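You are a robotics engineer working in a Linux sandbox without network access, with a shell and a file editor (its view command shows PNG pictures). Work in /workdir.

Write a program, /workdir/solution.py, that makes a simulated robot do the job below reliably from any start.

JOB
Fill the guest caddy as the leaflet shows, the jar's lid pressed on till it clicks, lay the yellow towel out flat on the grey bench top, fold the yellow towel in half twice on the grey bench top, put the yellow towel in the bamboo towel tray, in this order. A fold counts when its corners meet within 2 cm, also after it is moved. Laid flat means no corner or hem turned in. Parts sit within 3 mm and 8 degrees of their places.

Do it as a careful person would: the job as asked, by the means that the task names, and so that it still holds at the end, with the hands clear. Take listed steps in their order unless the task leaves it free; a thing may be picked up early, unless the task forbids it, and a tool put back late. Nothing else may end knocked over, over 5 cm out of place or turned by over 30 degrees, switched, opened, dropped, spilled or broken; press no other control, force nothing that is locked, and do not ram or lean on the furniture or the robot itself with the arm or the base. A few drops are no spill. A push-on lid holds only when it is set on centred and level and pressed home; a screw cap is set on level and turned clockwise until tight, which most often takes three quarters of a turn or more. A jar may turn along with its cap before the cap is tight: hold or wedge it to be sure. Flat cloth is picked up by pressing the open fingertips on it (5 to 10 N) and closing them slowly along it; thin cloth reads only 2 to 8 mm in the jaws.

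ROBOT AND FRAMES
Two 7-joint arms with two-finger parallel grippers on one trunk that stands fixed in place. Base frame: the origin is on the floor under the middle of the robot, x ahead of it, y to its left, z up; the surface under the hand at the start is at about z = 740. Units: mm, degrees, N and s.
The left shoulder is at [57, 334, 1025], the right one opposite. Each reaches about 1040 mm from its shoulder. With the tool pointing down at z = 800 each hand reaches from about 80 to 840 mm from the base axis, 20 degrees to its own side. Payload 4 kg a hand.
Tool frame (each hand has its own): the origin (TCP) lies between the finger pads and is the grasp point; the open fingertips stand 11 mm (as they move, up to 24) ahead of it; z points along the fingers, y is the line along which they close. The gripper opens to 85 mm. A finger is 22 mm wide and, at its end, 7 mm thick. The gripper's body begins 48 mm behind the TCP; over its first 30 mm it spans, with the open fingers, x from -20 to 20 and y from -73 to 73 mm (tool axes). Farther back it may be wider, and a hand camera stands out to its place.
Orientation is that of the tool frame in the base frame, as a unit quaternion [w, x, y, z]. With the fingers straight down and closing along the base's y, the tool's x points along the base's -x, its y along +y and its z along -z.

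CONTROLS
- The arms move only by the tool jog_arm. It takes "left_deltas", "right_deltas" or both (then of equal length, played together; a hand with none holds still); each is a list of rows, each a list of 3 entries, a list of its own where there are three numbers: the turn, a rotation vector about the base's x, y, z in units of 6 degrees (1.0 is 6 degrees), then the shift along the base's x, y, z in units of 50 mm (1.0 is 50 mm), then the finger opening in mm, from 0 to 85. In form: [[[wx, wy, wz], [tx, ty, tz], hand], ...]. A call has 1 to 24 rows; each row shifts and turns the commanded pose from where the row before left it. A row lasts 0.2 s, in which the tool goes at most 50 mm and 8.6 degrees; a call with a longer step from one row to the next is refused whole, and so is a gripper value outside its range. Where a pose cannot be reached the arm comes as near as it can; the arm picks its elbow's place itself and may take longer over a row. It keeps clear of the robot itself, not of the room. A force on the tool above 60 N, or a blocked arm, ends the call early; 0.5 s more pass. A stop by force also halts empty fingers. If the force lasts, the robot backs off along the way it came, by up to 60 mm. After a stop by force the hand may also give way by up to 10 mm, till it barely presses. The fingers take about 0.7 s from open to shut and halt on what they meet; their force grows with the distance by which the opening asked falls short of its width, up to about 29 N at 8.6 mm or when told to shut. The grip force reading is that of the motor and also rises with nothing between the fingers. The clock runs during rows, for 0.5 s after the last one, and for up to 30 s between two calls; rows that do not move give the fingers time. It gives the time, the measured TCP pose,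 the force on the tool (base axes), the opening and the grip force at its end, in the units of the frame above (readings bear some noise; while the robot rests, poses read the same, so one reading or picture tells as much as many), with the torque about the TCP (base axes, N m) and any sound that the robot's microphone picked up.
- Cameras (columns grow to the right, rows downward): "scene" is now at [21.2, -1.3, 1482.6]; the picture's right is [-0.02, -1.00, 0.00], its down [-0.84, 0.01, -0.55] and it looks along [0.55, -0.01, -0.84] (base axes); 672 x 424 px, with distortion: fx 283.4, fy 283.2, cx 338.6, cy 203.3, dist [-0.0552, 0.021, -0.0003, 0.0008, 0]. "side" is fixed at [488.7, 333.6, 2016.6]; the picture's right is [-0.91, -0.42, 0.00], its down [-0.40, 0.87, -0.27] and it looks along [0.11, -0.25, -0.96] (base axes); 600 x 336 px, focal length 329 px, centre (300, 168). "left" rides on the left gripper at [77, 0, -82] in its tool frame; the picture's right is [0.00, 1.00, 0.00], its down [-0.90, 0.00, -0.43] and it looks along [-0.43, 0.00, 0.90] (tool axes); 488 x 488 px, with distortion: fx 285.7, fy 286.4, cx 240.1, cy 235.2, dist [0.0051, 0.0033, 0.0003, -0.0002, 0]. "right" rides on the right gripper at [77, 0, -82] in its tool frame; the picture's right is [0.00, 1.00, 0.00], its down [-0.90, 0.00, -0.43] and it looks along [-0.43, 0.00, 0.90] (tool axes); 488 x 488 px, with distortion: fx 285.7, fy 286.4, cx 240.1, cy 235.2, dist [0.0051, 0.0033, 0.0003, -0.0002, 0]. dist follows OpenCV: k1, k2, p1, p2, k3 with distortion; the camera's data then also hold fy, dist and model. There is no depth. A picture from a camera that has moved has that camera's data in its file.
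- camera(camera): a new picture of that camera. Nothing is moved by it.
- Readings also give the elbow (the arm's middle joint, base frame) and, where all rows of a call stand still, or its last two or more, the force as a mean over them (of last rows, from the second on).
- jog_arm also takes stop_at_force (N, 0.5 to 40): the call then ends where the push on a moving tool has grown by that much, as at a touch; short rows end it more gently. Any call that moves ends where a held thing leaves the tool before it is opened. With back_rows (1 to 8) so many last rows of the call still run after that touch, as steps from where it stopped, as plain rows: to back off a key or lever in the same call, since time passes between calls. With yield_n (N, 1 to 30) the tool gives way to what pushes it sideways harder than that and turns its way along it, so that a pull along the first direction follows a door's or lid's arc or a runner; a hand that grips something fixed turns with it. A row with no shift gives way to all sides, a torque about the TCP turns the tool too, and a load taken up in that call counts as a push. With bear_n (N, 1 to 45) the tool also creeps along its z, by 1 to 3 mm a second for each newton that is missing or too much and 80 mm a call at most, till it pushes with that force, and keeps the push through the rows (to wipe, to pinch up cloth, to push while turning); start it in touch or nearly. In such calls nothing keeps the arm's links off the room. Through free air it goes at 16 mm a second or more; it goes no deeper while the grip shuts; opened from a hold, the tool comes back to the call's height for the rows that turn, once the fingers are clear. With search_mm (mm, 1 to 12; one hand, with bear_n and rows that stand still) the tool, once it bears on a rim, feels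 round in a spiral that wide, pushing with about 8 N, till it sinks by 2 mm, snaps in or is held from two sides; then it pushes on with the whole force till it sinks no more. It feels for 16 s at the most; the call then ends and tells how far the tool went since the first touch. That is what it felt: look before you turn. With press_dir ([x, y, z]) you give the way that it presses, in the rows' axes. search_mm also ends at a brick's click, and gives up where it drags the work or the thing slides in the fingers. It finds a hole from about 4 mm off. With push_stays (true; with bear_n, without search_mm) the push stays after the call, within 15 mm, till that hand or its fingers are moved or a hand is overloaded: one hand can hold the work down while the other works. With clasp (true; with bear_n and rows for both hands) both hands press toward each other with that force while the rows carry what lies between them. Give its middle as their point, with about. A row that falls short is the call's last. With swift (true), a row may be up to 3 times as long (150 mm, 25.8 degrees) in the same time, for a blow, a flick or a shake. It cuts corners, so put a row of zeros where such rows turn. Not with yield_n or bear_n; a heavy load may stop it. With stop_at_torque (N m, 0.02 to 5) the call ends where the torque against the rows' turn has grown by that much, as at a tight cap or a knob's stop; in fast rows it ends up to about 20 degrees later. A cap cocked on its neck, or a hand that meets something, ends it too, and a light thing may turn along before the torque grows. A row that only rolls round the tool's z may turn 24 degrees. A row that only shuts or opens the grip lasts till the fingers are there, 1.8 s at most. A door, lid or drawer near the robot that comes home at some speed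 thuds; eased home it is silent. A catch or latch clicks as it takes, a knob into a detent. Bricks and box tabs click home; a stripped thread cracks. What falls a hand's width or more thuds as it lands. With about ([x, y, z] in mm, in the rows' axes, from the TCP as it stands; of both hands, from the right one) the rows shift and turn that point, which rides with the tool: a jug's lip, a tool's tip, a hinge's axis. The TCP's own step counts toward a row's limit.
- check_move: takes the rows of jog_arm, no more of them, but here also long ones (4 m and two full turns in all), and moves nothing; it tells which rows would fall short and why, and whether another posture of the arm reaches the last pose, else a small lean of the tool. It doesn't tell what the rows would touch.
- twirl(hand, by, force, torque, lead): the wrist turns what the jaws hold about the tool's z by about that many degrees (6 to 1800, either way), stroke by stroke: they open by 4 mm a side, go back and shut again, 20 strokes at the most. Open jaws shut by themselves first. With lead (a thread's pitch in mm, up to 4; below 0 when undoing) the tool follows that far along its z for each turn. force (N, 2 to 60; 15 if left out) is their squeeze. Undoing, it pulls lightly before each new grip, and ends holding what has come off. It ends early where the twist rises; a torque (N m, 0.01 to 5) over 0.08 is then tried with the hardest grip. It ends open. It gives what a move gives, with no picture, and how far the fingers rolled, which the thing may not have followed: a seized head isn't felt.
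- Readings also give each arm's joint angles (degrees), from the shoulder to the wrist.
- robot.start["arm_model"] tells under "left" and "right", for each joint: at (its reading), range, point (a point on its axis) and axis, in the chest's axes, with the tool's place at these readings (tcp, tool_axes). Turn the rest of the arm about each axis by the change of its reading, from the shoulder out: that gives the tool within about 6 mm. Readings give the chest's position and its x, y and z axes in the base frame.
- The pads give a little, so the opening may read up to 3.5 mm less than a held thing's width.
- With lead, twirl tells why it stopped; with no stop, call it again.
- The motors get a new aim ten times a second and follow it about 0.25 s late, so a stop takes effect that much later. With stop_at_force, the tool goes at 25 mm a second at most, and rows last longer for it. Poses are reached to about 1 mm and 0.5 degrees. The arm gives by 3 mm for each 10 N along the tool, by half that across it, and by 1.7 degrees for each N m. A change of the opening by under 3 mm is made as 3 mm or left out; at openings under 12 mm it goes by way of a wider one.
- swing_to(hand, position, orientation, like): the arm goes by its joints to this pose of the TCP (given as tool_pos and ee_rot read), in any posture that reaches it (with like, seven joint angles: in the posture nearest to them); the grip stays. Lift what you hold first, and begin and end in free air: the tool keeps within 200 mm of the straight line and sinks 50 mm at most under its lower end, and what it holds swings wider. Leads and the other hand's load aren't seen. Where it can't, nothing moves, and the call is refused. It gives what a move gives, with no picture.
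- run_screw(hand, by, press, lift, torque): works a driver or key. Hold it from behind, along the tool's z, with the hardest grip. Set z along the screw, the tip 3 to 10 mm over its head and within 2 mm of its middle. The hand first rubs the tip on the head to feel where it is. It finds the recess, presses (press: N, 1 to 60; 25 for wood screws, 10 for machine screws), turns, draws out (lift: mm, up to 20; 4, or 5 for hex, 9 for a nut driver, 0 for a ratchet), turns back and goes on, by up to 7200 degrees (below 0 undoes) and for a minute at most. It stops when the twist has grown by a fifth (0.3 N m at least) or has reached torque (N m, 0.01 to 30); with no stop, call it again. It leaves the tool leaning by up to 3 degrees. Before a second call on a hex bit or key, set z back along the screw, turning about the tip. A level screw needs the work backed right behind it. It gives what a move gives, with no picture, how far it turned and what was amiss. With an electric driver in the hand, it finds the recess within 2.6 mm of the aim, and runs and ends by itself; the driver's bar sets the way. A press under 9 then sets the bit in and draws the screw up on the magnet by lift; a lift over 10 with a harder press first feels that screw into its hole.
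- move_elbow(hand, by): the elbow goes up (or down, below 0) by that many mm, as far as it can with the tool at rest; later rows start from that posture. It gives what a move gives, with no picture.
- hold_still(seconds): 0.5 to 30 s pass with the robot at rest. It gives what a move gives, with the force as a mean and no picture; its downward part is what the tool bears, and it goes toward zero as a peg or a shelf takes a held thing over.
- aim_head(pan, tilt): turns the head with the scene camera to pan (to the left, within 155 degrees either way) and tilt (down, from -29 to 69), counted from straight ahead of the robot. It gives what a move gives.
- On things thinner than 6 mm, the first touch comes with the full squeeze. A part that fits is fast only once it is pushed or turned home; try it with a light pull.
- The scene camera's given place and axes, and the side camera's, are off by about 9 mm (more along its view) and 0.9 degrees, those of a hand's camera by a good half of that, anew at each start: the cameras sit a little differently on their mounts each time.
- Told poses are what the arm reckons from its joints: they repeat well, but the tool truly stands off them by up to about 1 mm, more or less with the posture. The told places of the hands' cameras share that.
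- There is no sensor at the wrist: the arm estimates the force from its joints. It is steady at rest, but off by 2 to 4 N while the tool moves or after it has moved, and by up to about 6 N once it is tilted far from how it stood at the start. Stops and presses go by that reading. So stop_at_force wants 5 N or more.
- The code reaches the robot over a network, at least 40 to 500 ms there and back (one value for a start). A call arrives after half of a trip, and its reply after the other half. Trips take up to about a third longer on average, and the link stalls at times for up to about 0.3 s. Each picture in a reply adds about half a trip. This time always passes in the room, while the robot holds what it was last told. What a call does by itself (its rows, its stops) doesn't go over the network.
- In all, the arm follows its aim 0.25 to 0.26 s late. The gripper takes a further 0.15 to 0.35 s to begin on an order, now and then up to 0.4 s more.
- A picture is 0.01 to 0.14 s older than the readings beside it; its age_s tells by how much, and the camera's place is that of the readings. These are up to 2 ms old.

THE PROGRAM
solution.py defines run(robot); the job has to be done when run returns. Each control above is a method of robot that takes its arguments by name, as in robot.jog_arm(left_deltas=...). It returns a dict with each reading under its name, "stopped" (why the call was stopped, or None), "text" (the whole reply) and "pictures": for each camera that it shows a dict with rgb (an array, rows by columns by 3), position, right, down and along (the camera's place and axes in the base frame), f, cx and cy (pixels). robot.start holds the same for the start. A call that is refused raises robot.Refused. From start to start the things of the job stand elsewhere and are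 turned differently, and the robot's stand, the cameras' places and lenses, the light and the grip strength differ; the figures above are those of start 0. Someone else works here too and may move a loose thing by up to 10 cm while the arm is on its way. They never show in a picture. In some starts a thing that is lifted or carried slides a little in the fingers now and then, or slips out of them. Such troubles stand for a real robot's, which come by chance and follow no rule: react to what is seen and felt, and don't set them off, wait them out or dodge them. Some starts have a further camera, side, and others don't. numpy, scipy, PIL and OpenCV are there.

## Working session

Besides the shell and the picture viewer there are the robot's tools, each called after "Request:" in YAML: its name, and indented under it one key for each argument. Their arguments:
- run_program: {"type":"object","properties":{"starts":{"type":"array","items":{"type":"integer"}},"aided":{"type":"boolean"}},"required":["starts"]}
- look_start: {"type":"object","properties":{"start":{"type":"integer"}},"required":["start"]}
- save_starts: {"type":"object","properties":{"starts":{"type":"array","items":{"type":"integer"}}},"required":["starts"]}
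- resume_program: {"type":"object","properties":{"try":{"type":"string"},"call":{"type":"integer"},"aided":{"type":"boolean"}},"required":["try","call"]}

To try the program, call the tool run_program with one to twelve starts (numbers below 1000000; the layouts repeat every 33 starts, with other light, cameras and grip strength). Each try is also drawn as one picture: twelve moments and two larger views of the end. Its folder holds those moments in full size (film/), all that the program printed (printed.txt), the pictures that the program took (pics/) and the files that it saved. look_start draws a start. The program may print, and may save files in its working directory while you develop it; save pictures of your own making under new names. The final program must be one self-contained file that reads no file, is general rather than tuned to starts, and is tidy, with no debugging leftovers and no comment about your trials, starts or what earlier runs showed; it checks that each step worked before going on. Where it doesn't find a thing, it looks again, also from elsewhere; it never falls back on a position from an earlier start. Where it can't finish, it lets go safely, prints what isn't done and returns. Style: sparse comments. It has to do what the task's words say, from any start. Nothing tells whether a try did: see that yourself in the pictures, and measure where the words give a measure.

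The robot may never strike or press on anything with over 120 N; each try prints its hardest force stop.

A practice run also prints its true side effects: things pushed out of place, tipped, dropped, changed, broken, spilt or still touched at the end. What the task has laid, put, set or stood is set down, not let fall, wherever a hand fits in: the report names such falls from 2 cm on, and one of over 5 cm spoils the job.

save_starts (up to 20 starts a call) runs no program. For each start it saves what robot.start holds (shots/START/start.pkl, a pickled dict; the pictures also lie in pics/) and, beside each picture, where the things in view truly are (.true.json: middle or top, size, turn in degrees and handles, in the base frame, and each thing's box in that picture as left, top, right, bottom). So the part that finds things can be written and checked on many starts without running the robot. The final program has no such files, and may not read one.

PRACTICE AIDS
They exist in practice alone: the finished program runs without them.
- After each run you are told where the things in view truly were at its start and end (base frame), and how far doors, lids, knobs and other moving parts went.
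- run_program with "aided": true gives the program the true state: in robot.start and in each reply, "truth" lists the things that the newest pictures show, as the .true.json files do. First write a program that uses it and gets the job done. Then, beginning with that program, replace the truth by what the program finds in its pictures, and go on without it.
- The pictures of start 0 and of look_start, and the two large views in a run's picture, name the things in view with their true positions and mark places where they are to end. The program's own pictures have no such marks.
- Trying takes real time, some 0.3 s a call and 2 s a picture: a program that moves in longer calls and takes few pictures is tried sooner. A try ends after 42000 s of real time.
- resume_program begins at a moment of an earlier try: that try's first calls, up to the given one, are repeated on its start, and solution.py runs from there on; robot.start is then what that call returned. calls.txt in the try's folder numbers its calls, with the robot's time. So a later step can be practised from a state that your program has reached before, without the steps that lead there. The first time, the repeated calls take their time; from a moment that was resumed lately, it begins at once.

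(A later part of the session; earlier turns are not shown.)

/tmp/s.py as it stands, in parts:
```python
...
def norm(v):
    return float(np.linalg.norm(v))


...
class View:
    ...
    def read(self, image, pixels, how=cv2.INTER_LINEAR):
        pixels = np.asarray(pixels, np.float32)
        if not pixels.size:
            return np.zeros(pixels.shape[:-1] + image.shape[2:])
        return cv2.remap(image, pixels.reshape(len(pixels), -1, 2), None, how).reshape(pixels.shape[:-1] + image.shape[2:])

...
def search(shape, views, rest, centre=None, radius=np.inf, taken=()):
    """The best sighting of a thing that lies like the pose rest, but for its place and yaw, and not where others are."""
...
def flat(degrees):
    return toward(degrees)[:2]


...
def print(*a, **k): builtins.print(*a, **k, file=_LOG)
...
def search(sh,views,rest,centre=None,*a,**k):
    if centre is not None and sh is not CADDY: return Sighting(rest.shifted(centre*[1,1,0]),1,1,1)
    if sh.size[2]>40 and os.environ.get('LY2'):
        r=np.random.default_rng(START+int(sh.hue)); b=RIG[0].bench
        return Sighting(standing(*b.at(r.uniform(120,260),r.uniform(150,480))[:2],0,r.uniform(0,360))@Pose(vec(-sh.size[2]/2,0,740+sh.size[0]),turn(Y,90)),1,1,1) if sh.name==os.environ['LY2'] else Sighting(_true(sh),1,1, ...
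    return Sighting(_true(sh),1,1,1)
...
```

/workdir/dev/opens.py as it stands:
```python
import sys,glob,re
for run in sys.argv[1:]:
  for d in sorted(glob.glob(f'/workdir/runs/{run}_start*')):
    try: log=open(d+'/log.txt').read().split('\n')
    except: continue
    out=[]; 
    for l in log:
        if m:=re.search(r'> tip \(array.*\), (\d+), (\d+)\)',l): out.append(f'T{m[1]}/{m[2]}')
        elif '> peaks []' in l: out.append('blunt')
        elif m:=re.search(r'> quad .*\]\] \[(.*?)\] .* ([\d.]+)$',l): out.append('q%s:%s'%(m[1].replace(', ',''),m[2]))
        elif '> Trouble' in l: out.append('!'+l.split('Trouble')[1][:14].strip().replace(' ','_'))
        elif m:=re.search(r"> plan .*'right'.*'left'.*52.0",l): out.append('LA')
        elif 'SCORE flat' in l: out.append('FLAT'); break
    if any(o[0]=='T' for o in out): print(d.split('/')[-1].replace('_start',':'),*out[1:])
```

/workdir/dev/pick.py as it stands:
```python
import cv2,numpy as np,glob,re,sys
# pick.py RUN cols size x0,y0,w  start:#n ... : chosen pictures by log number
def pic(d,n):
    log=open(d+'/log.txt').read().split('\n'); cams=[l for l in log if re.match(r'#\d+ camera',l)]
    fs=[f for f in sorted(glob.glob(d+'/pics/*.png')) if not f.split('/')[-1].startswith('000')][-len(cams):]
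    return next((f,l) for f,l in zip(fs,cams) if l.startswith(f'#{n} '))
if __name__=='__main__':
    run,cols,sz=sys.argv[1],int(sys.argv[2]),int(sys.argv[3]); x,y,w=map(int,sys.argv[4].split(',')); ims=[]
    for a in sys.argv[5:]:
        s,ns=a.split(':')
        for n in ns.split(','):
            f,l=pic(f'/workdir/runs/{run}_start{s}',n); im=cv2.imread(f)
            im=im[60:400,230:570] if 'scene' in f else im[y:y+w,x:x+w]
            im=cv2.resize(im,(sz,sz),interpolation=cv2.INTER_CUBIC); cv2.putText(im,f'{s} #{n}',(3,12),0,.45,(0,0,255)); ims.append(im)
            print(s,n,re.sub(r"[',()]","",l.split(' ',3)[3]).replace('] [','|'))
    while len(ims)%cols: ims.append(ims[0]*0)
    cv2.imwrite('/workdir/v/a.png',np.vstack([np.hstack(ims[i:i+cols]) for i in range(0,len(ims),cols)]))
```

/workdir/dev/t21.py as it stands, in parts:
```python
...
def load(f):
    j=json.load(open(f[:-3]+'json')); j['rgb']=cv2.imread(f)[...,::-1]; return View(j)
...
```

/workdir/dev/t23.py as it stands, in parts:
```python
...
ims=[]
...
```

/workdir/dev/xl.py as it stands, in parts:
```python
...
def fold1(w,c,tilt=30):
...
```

```bash
cd /workdir; python3 dev/opens.py 072; python3 dev/folds.py 072; python3 dev/four.py 072; grep -H '> edge\|> shortfall\|> span \[\|Trouble\|> marks' runs/072_*/log.txt | sed 's/runs.072_start//; s/.log.txt: *>//' | cut -c1-120 | grep -v marks
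```

```text
072:231 T87/471 q1111:0.99 q1111:1.04 FLAT
072:232 T90/477 q1111:1.01 q1111:1.04 FLAT
072:233 T48/461 q1011:0.9 q1011:0.98 LA q1111:0.99 q1111:1.03 FLAT
072:234 T94/377 T90/407 blunt q1011:0.65 !the_towel_can q1011:0.65 !the_towel_can q1011:0.65 T92/451 q1111:1.0 q1111:1.03 FLAT
072:243 T91/453 q1111:0.9 q1111:0.94 q1111:0.95 q1111:0.94 LA q1111:0.88 q1111:1.03 FLAT
072:247 T84/449 q0011:0.83 T86/471 blunt q1111:1.0 q1111:1.04 FLAT
072:248 T90/467 blunt q0011:0.89 q1011:1.03 LA q1111:0.97 q1110:0.98 LA q1111:0.99 q1111:1.02
072:255 T87/443 q0111:0.91 q1111:1.02 FLAT
072:256 T89/428 q0111:0.9 q1111:1.02 FLAT
072:258 T71/475 q0111:1.0 q1111:1.04 FLAT
072:261 T80/439 q1111:0.93 q1111:1.02 FLAT
072:263 T89/465 q0111:0.92 q1111:1.03 FLAT
231|T0 B0|t204|F1 L-14 +4 R -5 +2 w295 [201 301 200 297]|F2 R -6+18 mid -5 -7 R1-q +1 -7 moved -1 -7 sp19 [205 147 201 149]|s21|t22
232|T0 B0|t222|F1 L -5+15 R-17+15 w297 [201 298 202 295]|F2 R-140+167 mid+72-101 R1-q +4-33 moved -4 -9 sp240 [199 162 205 158]|s242|t235
233|T0 B0|t332|F1 L-12+13 R-16+13 w299 [200 297 200 296]
255|T0 B0|t228|F1 L-18 +5 R +2 +0 w293 [200 299 196 292]|F2 R +4+24 mid-10-12 R1-q -0 -1 moved +0 +0 sp30 [200 159 193 139]|s29|t24
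256|T0 B0|t223|F1 L -8+11 R-15+10 w296 [199 297 200 296]|F2 R-13 +8 mid +2-15 R1-q -3-20 moved -2 -4 sp28 [199 154 206 143]|s28|t23
258|T0 B0|t204|F1 L -9 +5 R -1 +4 w297 [200 304 199 292]|F2 R +5+22 mid -9-10 R1-q -3 -3 moved -1 +0 sp25 [203 160 201 144]|s23|t30
261|T1 B0|t232|F1 L-27+17 R-32+18 w296 [190 318 177 289]
263|T0 B0|t241|F1 L-10+12 R-19 +7 w290 [201 307 192 290]|F2 R +4+12 mid-13 -9 R1-q -2 -4 moved +2 +4 sp22 [198 156 199 147]|s23|t31
231 | f -15  +4 -15  +4  -9 -14 z3,4,13,25 s19 | s -15  +5 -14  +6 -11 -15 z3,4,13,23 s21 | t  +1 +10  +0 +11  -5 -10 z9,14,21,30 s22
232 | f  -6 +14  -1 -11 +138-178 z3,13,15,19 s240 | s  -7 +15  -1 -10 +144-173 z3,13,15,19 s242 | t  +4 +17 +13  -3 +152-166 z9,20,21,36 s235
255 | f -18  +5 -17  +2 -21 -21 z3,7,15,18 s30 | s -17  +6 -15  +4 -22 -19 z3,7,15,17 s29 | t  -3  +9  -3  +8 -13 -13 z9,16,21,24 s24
256 | f  -9 +12  -9  -5  +4 -13 z3,9,20,25 s28 | s  -8 +12  -8  -6  +4 -13 z3,9,21,25 s28 | t  -1 +12  -1  -2 +11  -8 z9,15,26,31 s23
258 | f  -9  +4 -11  +3 -16 -19 z3,11,17,24 s25 | s  -9  +5 -10  +4 -16 -17 z3,11,17,24 s23 | t  -5  +5 -10  +4 -23 -19 z9,18,23,29 s30
263 | f -11 +11 -16  +3 -20  -9 z3,6,11,17 s22 | s -11 +11 -16  +2 -19 -11 z3,6,12,18 s23 | t  -6 +12 -15  +4 -24 -13 z9,13,19,24 s31
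231 span [434.5  -0.7] [ 247.7 -242.3] 305.4 [297.8 299.2]
231 edge [430.9  -5.5] -6.0
231 shortfall 16
232 span [436.6  -6.6] [ 243.4 -256. ] 315.4 [297.9 299.5]
232 edge [424.8 -21.8] -19.1
232 shortfall 26
233 span [431.6   0.7] [ 246.5 -250.2] 311.7 [296.  297.6]
234 Trouble the towel cannot be taken there
234 Trouble the towel cannot be taken there
255 span [437.9  40.1] [ 268.  -209.7] 302.1 [296.9 300.4]
255 edge [434.5  35.2] -6.0
255 shortfall 22
256 span [430.8  44.7] [ 246.3 -204.4] 310.0 [294.8 297.1]
256 edge [420.3  30.6] -17.6
256 shortfall 29
258 span [434.3 -57.3] [ 251.8 -302.9] 306.0 [299.4 298.6]
258 edge [428.3 -65.4] -10.1
258 shortfall 17
261 span [443.   94.4] [ 247.5 -155.4] 317.2 [295.9 294.8]
261 Trouble the first fold went wrong
263 span [428.4  89.3] [ 247.8 -167.6] 314.1 [296.4 299.4]
263 edge [430.2  91.9] 3.1
263 shortfall 14
```

```bash
cd /workdir; A=""; for s in 231 232 255 256 258 263; do n=$(grep -B1 '> edge' runs/072_start$s/log.txt | head -1 | sed 's/#\([0-9]*\) .*/\1/'); A="$A $s:$n"; done; python3 dev/pick.py 072 3 420 120,120,368 $A; for s in 231 232 256; do grep -B3 -A8 '> edge' runs/072_start$s/log.txt | grep jog_a | cut -c1-210 | sed -n 2,4p; done
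```

```text
231 104 [[439 -22 743|400 -76 804|401 -60 816|430 -10 744]] 0.27 826.0
232 105 [[425 -30 743|447 -241 765|408 -50 826|428 -15 753]] 0.29 836.0
255 105 [[449 26 743|391 -23 804|395 -20 808|438 41 747]] 0.28 835.0
256 104 [[427 28 743|393 -37 795|390 -18 808|427 42 749]] 0.28 835.0
258 105 [[439 -70 743|389 -128 801|391 -121 807|434 -62 752]] 0.27 826.0
263 112 [[435 73 743|376 -5 795|398 43 822|432 88 746]] 0.28 834.0
#103 jog_a t=264.3 w=2168  l [401.2 -63.6 809.2] j[-10  82 -76  88  34  53 164] F[1.5 0.4 0.5] o6.8 r [ 520.2 -160.5  818.3] j[ 35  62  16  57   2  93 -62] F[-0.4  0.4  2.1] o7.1  
#105 jog_a t=265.7 w=2191  l [409.2 -53.9 783.5] j[-12  86 -76  87  37  53 165] F[2.2 0.3 2.7] o6.8 r [ 526.  -151.2  793.7] j[ 35  66  15  54   2  93 -63] F[-2.   0.4  3.5] o7.1  
#106 jog_a t=266.8 w=2208  l [409.  -54.  783.5] j[-12  86 -76  87  37  53 165] F[2.2 0.3 1.8] o16.3 r [ 526.3 -150.8  794.1] j[ 35  66  15  54   2  93 -63] F[-1.2 -0.3  2.9] o16.3  
#104 jog_a t=293.7 w=2271  l [402.7 -69.9 808.7] j[-10  86 -80  87  41  56 159] F[-0.4 -1.1  0. ] o3.2 r [ 522.7 -167.1  818.2] j[ 25  62  -8  56  20  95 -73] F[-3.1 -1.2  1.4] o6.8  
#106 jog_a t=296.2 w=2304  l [402.4 -69.3 785.2] j[-10  88 -79  87  42  55 160] F[-0.2 -1.9 -0.3] o3.2 r [ 520.4 -167.5  795.4] j[ 25  64  -8  58  20  92 -73] F[-1.3  0.9  1.6] o6.8  
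#107 jog_a t=297.5 w=2320  l [402.4 -69.3 785.2] j[-10  88 -79  87  42  55 160] F[-0.4 -1.8 -0.2] o16.0 r [ 520.3 -167.2  794.4] j[ 25  64  -8  58  20  92 -73] F[-1.4  0.7  1.8] o16.0  
#103 jog_a t=297.1 w=2202  l [397.9 -18.8 809. ] j[-17  83 -77  93  36  53 163] F[ 3.9  0.2 -2.2] o6.1 r [ 519.3 -113.   818.8] j[ 40  66  23  49  -5  98 -61] F[-2.2 -0.3 -0.4] o6.8  
#105 jog_a t=298.5 w=2227  l [398.8 -17.8 784.4] j[-17  85 -75  94  38  51 164] F[ 3.   0.9 -1.4] o6.1 r [ 519.4 -113.   793.7] j[ 40  68  22  50  -5  96 -61] F[-0.8  1.6  0.4] o6.8  
#106 jog_a t=299.7 w=2243  l [398.9 -17.8 784.2] j[-17  85 -75  93  38  52 164] F[ 1.7  1.8 -1.5] o16.0 r [ 519.6 -113.1  793.8] j[ 40  68  22  50  -5  96 -61] F[0.7 0.9 0.4] o16.0  
```

View /workdir/v/a.png

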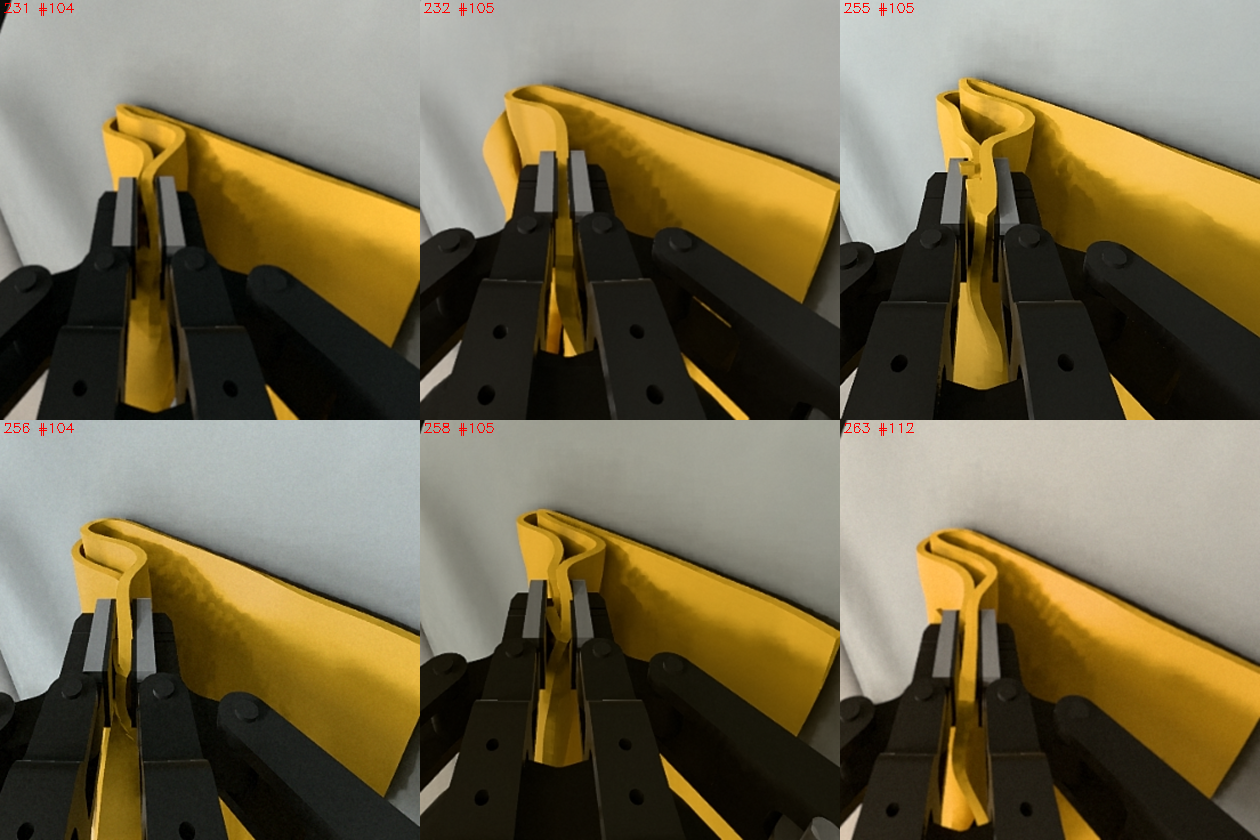

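```bash
cd /workdir; cat > dev/m1.py <<'E'
import sys,glob,re,numpy as np
for run in sys.argv[1:]:
  for d in sorted(glob.glob(f'/workdir/runs/{run}_start*')):
    log=open(d+'/log.txt').read()
    if 'SCORE fold1' not in log: continue
    seg=log.split('SCORE flat')[1].split('SCORE fold1')[0]
    c=np.array(eval(re.search(r'SCORE flat.*?(\[\[.*\]\])',log)[1]),float)[:,:2]; m=c.mean(0)
    I={('F' if p[0]>m[0] else 'N')+('L' if p[1]>m[1] else 'R'):i for i,p in enumerate(c)}
    f=np.array(eval(re.search(r'SCORE fold1.*?(\[\[.*\]\])',log)[1]),float)[:,:2]; ac=f[I['FL']]-f[I['FR']]; ac/=np.linalg.norm(ac); A=np.array([[ac[1],-ac[0]],ac])
    L0,L1,R0,R1=f[[I[k] for k in('FL','NL','FR','NR')]]@A.T
    pl=re.search(r'> plan ([\d.]+) (.*)',seg); H={h:(int(t),int(l),np.array(p.replace(',',' ').split(),float)) for h,t,l,p in re.findall(r"\('(\w+)', (-?\d+), (-?\d+), [\d.]+, array\(\[(.*?)\]",pl[2])}
    ml,mr=(c[I['FL']]+c[I['NL']])/2,(c[I['FR']]+c[I['NR']])/2; ac=(ml-mr)/np.linalg.norm(ml-mr); A=np.array([[ac[1],-ac[0]],ac])
    rows=[l for l in seg.split('\n') if 'bear_n' in l]; P=lambda l,h:np.array(re.search(rf' {h} \[(.*?)\]',l)[1].split(),float)
    print(d[-3:],'L%+3.0f%+3.0f R%+3.0f%+3.0f'%(*(L1-L0),*(R1-R0)),'B' if (L1-L0)[1]>9 else 'A',{h[0]:v[:2] for h,v in H.items()},'aimL',(A@(H['left'][2]-ml)).round(),'aimR',(A@(H['right'][2]-mr)).round(),'at',(A@(P(rows[-1],'l')[:2]-ml)).round(),(A@(P(rows[-1],'r')[:2]-mr)).round(),re.findall(r'pinched (.*)',seg),'x%d'%m[0],'len',int(np.linalg.norm(c[I['FL']]-c[I['NL']])),int(np.linalg.norm(c[I['FR']]-c[I['NR']])))
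E
python3 dev/m1.py 062 072
```

```text
198 L-11 +7 R -2 +5 A {'r': (-90, 0), 'l': (90, 0)} aimL [ -1. -14.] aimR [-2. 14.] at [ -1. -17.] [ 0. 16.] ['[8.3, 8.3]'] x445 len 398 397
199 L-13 +6 R -5 +4 A {'r': (-90, 0), 'l': (90, 0)} aimL [  0. -14.] aimR [ 1. 15.] at [  1. -17.] [ 3. 17.] ['[7.2, 5.2]'] x442 len 395 398
201 L -9 +7 R -4 +4 A {'r': (90, 0), 'l': (90, 0)} aimL [  1. -14.] aimR [-1. 15.] at [  1. -20.] [ 1. 16.] ['[7.1, 6.8]'] x432 len 398 397
202 L -8+12 R-12+12 B {'r': (-90, 0), 'l': (90, 0)} aimL [ -4. -14.] aimR [-3. 13.] at [ -4. -17.] [-2. 15.] ['[8.8, 4.4]'] x446 len 396 399
204 L -9+12 R -5+14 B {'r': (90, 0), 'l': (90, 0)} aimL [  1. -14.] aimR [-0. 15.] at [  1. -16.] [ 2. 17.] ['[6.8, 7.1]'] x440 len 396 398
205 L-16 +5 R -7 +4 A {'r': (90, 0), 'l': (90, 0)} aimL [ -1. -16.] aimR [-4. 12.] at [ -0. -20.] [-2. 14.] ['[6.8, 7.6]'] x443 len 393 398
210 L -9 +5 R -2 +6 A {'r': (90, 0), 'l': (90, 0)} aimL [ -1. -14.] aimR [-2. 13.] at [  1. -18.] [ 1. 15.] ['[7.1, 7.6]'] x442 len 394 399
214 L-15 +4 R -5 +5 A {'r': (-90, 0), 'l': (90, 0)} aimL [  0. -17.] aimR [ 2. 12.] at [  2. -19.] [ 4. 13.] ['[7.5, 6.8]'] x496 len 398 397
222 L-13 +7 R -6 +7 A {'r': (90, 0), 'l': (90, 0)} aimL [ -1. -16.] aimR [-0. 13.] at [ -0. -20.] [ 1. 15.] ['[6.5, 7.1]'] x444 len 395 399
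231 L-14 +4 R -5 +2 A {'r': (-90, 0), 'l': (90, 0)} aimL [ -2. -15.] aimR [-3. 12.] at [ -1. -19.] [-1. 14.] ['[6.0, 6.5]'] x448 len 396 397
232 L -5+15 R-17+15 B {'r': (90, 0), 'l': (90, 0)} aimL [ -3. -16.] aimR [-2. 11.] at [ -2. -22.] [-0. 14.] ['[4.0, 4.0]'] x449 len 397 397
233 L-12+13 R-16+13 B {'r': (90, 0), 'l': (90, 0)} aimL [  0. -16.] aimR [ 1. 14.] at [  0. -20.] [ 3. 17.] ['[7.6, 4.4]'] x440 len 397 399
255 L-18 +5 R +2 +0 A {'r': (90, 0), 'l': (90, 0)} aimL [  2. -17.] aimR [ 3. 10.] at [  3. -22.] [ 6. 13.] ['[6.5, 6.5]'] x450 len 394 399
256 L -8+11 R-15+10 B {'r': (90, 0), 'l': (90, 0)} aimL [  1. -18.] aimR [ 0. 12.] at [  2. -22.] [ 3. 15.] ['[6.8, 7.2]'] x443 len 394 397
258 L -9 +5 R -1 +4 A {'r': (90, 0), 'l': (90, 0)} aimL [ -2. -13.] aimR [-3. 14.] at [ -1. -17.] [-1. 17.] ['[7.6, 8.4]'] x447 len 397 397
261 L-27+17 R-32+18 B {'r': (90, 0), 'l': (90, 0)} aimL [ -2. -14.] aimR [-3. 14.] at [ -1. -18.] [-1. 17.] ['[6.0, 6.8]'] x447 len 390 398
263 L-10+12 R-19 +7 B {'r': (90, 0), 'l': (90, 0)} aimL [ -0. -16.] aimR [ 0. 13.] at [  0. -19.] [ 2. 16.] ['[8.0, 7.2]'] x443 len 396 398
```

```bash
cd /workdir; grep -l CARRY dev/*.py; grep -n -B12 -A22 "CARRY" runs/054_start166/solution.py | sed -n 1,70p | cut -c1-260; python3 dev/t23.py fold1 054 >/dev/null; python3 - <<'E'
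import pickle,cv2,numpy as np
D=pickle.load(open('/tmp/f2.pkl','rb')); ims=[]
for name,f,q,c,sp in D:
    if name[-3:] in('166','170','176','186','197'):
        im=cv2.imread(f)[60:400,70:420].copy(); cv2.putText(im,name,(3,12),0,.45,(0,0,255)); ims.append(im)
ims.append(ims[0]*0); cv2.imwrite('/workdir/v/a.png',np.vstack([np.hstack(ims[:3]),np.hstack(ims[3:])]))
E
```

```text
dev/folds.py
dev/x45.py
```

View /workdir/v/a.png

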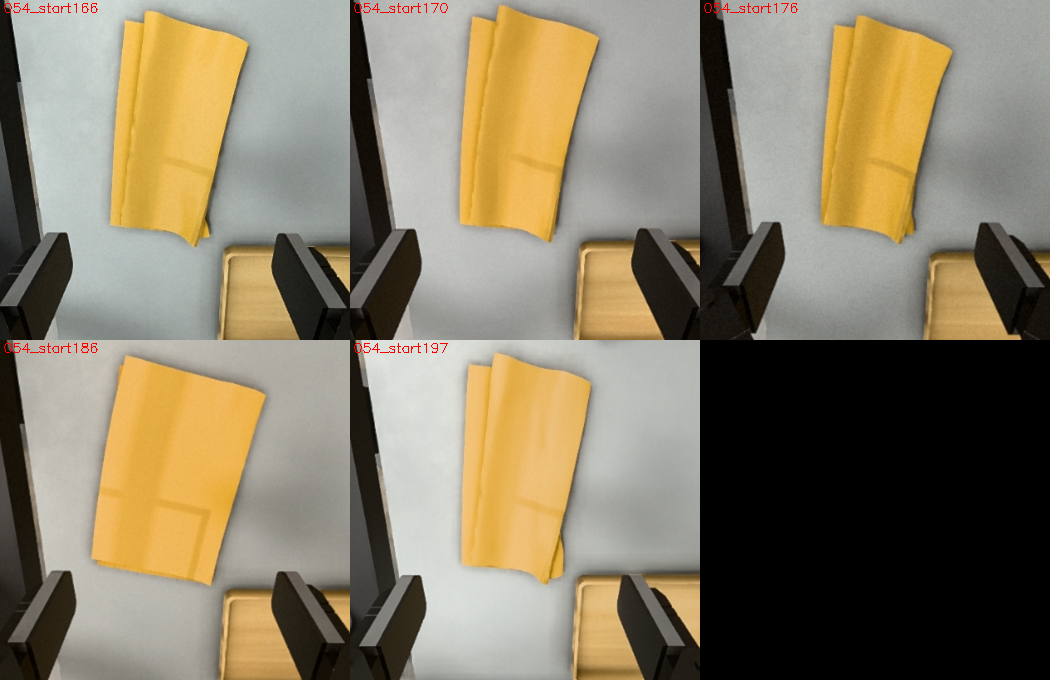

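```bash
cd /workdir; cat dev/x45.py | cut -c1-240; grep -l CARRY runs/*/log.txt | sed 's/runs.//; s/.log.txt//' | tr '\n' ' '; echo; python3 dev/folds.py 047 048 049 | cut -c1-150; tail -n 32 runs/054_start166/solution.py | cut -c1-260
```

```text
MOCK='V' in os.environ
class V: e=11; final=16; short=3; sag=0; tilt=48; truth=False; pics=False; H=535; rot=0.7
def own(): return np.array(TRUTH['yellow towel']['own_corners'],float)[:,:2]
def frame_of(left,right,z): return standing(*(left+right)/2,z,heading(left-right)-90)
def snap(w):
    if V.pics: w.rig.picture('left')
def sight_corner(w,hand,expected,z):
    view=hand.look()
    if MOCK: return expected
    o=see_towel([view],w.bench,z,[w.tray.apply(BAMBOO.points),w.caddy.apply(FULL_CADDY.points)])
    cs=[c for c in (o.corners if o else []) if norm(c.p-expected)<60]
    c=min(cs,key=lambda c:norm(c.p-expected),default=None); t=min(own(),key=lambda p:norm(p-expected))
    report('corner',hand.name,c and (c.p,round(c.angle),round(c.inward)),'true',t,'expected',expected)
    return t if V.truth and norm(t-expected)<50 else c.p if c else expected
def turn_over(w,ahead):
    w.rig.play({hand: [(hand.pose.shifted(-hold.along * (opening / 2 - 6) + Z * max(0, hold.along[2] * (opening - 12))), opening)
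                       for opening in (24, 36, 48, 60, 70, 70, 70, 70)] for hand, hold in w.holds.items()}); snap(w)
    w.rig.move({hand: [hand.eased(hand.pose.shifted(run * ahead + rise * Z)) for run, rise in ((45, 32), (70, 45))] for hand in w.holds}, step=8); snap(w)
def halve(w,quad):
    print('CARRY'); rig=w.rig; z=w.bench.z
    home=frame_of(quad.points[0],quad.points[3],z); berth=standing(V.H,w.lane,z); length,width=quad.sides[::2].mean(),quad.sides[3]
    pinches={h:Pinch(home.apply([-31,h.side*(width/2-11),0])[:2],home.yaw+180) for h in rig.hands}
    depth=53; half=length/2; top=half-depth
    def at(frame,st): return lambda hold:[Spot(frame.apply([a,hold.hand.side*(width/2-11),0])[:2],h,frame.yaw+180,t) for a,h,t in st]
    def arc(a,t): r=top-V.sag*np.sin(np.radians(2*a)); return half-r*np.cos(np.radians(a)),r*np.sin(np.radians(a)),t
    lift=at(home,[(-depth,70,0)]); over=at(berth,[(140,250,0),(half,top,0),arc(70,0),arc(48,0)])
    down=[arc(40,V.tilt*.8),(depth+V.short+10,V.final+25,V.tilt),(depth+V.short,V.final,V.tilt)]; away=[(30,72,V.tilt),(5,85,V.tilt),(25,170,V.tilt*.4)]
    w.pinch(lambda hold:lift(hold)+over(hold)+at(berth,down+away)(hold),pinches)
    w.carry(lambda hold:lift(hold)+over(hold),slice(2),step=25); w.carry(over,slice(1,None),step=18)
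    seen=[sight_corner(w,h,berth.apply([0,h.side*width/2,0])[:2],z+3) for h in rig.hands]; hem=frame_of(*seen,z)
    report('goal',berth.inverse().apply(hem.p),round(hem.yaw-berth.yaw,1),round(norm(seen[0]-seen[1])))
    goal=hem@standing(0,V.e,0,-np.degrees(V.rot*V.e/half))
    w.carry(at(goal,down),step=12); snap(w)
    report('tilts',[round(float(np.degrees(np.arcsin(-hold.along[2])))) for hold in w.holds.values()])
    turn_over(w,-hem.R[:,0]); w.carry(at(goal,away),slice(2,None)); w.holds.clear(); snap(w)
    if not MOCK: rig.picture('right'); score('fold0')
    end=standing(*w.bench.at(135,-125),BERTH_YAW)
    frames=[Pose(hem.blend(end,t).p,hem.blend(end,r).R) for t,r in ((0.3,0),(0.6,0.1),(0.85,0.5),(1,1))]
    spot=lambda f,h:f.apply([28,h.side*(width/2-28),0])[:2]
    path=lambda hold:[Spot(spot(f,hold.hand),11,f.yaw) for f in frames]
    w.reach(path,{h:Pinch(spot(hem,h),hem.yaw,9,0) for h in rig.hands}); w.carry(path,step=12,bear_n=5,**PRESS); w.withdraw(*rig.hands)
    w.left.park()
    return w.survey(w.right,end.apply([95,0,0])[:2],BERTH_YAW-90,330,7).quad(BERTH_YAW)
TowelWork.halve=halve
def setup(robot):
    rig=Rig(robot); RIG.append(rig); b=rig.bench=truth_bench(robot)
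    c=TRUTH['walnut guest caddy']; w=TowelWork(rig,standing(*c['centre'][:2],740,c['yaw'])); w.lane=b.middle-165
    w.tray=standing(*b.at(420,-440))
    return w
053_start11 
67|T1 B0|t337|F1 L-18 -3 R +2 -5 w296 [202 301 197 296]|F2 R -5+31 mid -9-15 R1-q -1 -5 moved +1 -6 sp37 [203 162 193 148]|s38|t34
69|T2 B0|t335 acw|F1 L-31-11 R -0-12 w296 [212 300 200 295]|F2 R -6+40 mid -4-15 R1-q +2 +2 moved -5 -8 sp44 [203 152 199 140]|s48|t47
71|T2 B0|t370|F1 L -9 +6 R -6 +5 w297 [201 301 200 300]|F2 R -6+12 mid +0 +1 R1-q +1 -2 moved +0 -4 sp13 [209 150 202 146]|s14|t16
80|T0 B0|t194|F1 L-17 -2 R +2 -4 w296 [202 300 198 297]|F2 R -5+32 mid -5-16 R1-q -2 -4 moved -3 -5 sp35 [207 162 193 138]|s35|t31
82|T1 B0|t282|F1 L-15 -6 R +4 -6 w296 [202 302 196 297]|F2 R -2+26 mid -6 -2 R1-q +4 +7 moved +2 -4 sp26 [208 163 198 138]|s27|t29
83|T0 B0|t319|F1 L-14 +5 R -6 +6 w296 [202 301 201 299]|F2 R -0+15 mid +1 -1 R1-q +9 +0 moved +2 -3 sp15 [212 155 193 141]|s15|t16
87|T0 B0|t204|F1 L -9 -5 R +4 -5 w297 [201 299 196 297]|F2 R +2+35 mid -6-18 R1-q -1 -6 moved -1 -8 sp41 [202 166 198 143]|s41|t38
90|T0 B0|t265|F1 L-12 +2 R +1 -1 w295 [66 296 168 319]|F2 R-14+52 mid -9-76 R1-q-35-56 moved +1 -5 sp103 [200 126 205 124]|s106|t110
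94|T0 B0|t204|F1 L-12 -4 R +5 -5 w296 [200 299 197 296]|F2 R +3+36 mid -2 -6 R1-q +2 -4 moved -4-15 sp36 [196 166 197 148]|s37|t38
96|T1 B0|t349|F1 L-11 +1 R +4 -1 w295 [202 300 196 298]|F2 R +2+28 mid +5 -5 R1-q +8 -3 moved -2 -8 sp28 [210 153 191 132]|s29|t27
132|T0 B0|t200|F1 L -6 +6 R -7 +4 w296 [201 301 201 300]|F2 R -7+16 mid +9 +2 R1-q +9 -0 moved -1 -7 sp18 [205 159 192 134]|s18|t22
133|T0 B0|t207|F1 L-17 -6 R +4 -8 w295 [202 301 194 296]|F2 R +1+29 mid -8-12 R1-q +1 -7 moved -3-10 sp35 [201 164 196 145]|s36|t32
134|T0 B0|t223|F1 L-15 -2 R +4 -6 w295 [200 300 197 299]|F2 R -4+31 mid -6-14 R1-q +0 -4 moved -1 -6 sp33 [203 161 193 142]|s33|t32
137|T0 B0|t229|F1 L -5 +3 R -6 +2 w296 [201 302 203 299]|F2 R-12+24 mid +5 -8 R1-q +0 -5 moved -3 -6 sp26 [208 160 201 132]|s26|t27
144|T0 B0|t231|F1 L-11 +0 R -2 -4 w293 [202 301 199 301]|F2 R -9+27 mid -5-10 R1-q -3 -6 moved +0 -9 sp28 [207 162 196 144]|s29|t27
148|T0 B0|t214|F1 L-15 +2 R -0 -1 w295 [201 302 200 297]|F2 R +4+26 mid +2 -3 R1-q+12 +8 moved -1 -1 sp26 [215 152 193 129]|s25|t27
149|T0 B0|t211|F1 L-13 +1 R +5 -2 w295 [202 302 197 299]|F2 R -5+31 mid-10-17 R1-q -2 -4 moved +2 -1 sp35 [207 162 195 143]|s36|t35
156|T1 B0|t331 acw|F1 L+19+30 R -9+30 w297 [185 327 188 303]|F2 R -9 +0 mid +6-16 R1-q-10-34 moved -2 -3 sp36 [183 177 202 161]
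164|T0 B0|t230|F1 L-20 +2 R-11 -2 w294 [203 301 201 300]|F2 R -8+22 mid+21 -4 R1-q+26 +4 moved -1 -3 sp38 [203 142 204 158]|s38|t132
    def lay5(xb=40,e=0,t=0,r=0):
        st=((-10,240,0,0),(0,199,0,0),(110,152,0,0),(xb,152,1,1),(xb,134,1,1),(xb+40,105,1,.7),(xb+85,58,1,.3),(xb+110,22,1,0))
        def path(hold):
            fs=[(berth@standing(a,e*k2,0,r*k2),h,k) for a,h,k,k2 in st]
            return [Spot(f.apply([0,hold.hand.side*half,0])[:2],h,f.yaw,t*k) for f,h,k in fs]
        return path
    up=lambda hold:[Spot(hold.pinch.p,70,yaw),Spot(hold.pinch.p,205,yaw)]
    w.pinch(lambda hold:up(hold)+(lay5() if k5 else lay())(hold),pinches); w.carry(up,step=30)
    n=START%13; todo=VAR5 if k5 else [VAR[0]]+VAR[1:][n:]+VAR[1:][:n]+[VAR[0]]
    for j,v in enumerate(todo):
        path=lay5(**v) if k5 else lay(**v); tag=str(v).replace("'",'').replace(' ','')
        try:
            if j: w.carry(path,slice(2,3) if k5 else slice(3,4),step=35)
            w.carry(path,slice(1),step=30); rig.wait(0.7)
            if j==0: measure('hang')
            if k5:
                w.carry(path,slice(1,3),step=16); measure('foot'); w.carry(path,slice(3,4),step=12); measure('back'); w.carry(path,slice(4,7),step=12)
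            else: w.carry(path,slice(1,6),step=16)
            measure(tag)
        except Trouble as t: print('Trouble',tag,t)
    w.carry(path,slice(-1,None),step=15); measure('down')
    if k5:
        rig.play({h:[(h.pose.shifted(hold.along*(g/2-4)),g) for g in (20,32,44,56,56)] for h,hold in w.holds.items()}); measure('open')
        rig.move({h:[h.eased(h.pose.shifted(berth.R@[25,0,12])),h.eased(h.pose.shifted(berth.R@[45,0,45]))] for h in pinches},step=10)
    else:
        rig.play({h:[(h.pose,24)] for h in pinches}); rig.move({h:[h.eased(h.pose.shifted(berth.R@[20,0,8])),h.eased(h.pose.shifted(berth.R@[40,0,46]))] for h in pinches},step=15)
    w.withdraw(*pinches); measure('free'); w.left.park(); show('fold1',w.survey(w.right,berth.apply([95,0,0])[:2],-90,330,7).quad(berth.yaw))
K5={166,170,176,197}
@guarded
def run(robot):
    w=towel_only(robot); w=TowelWork(w.rig,w.caddy); persist(w.prepare,2); q=w.spread(); score('flat'); relay(w,q)
CAP=430
```

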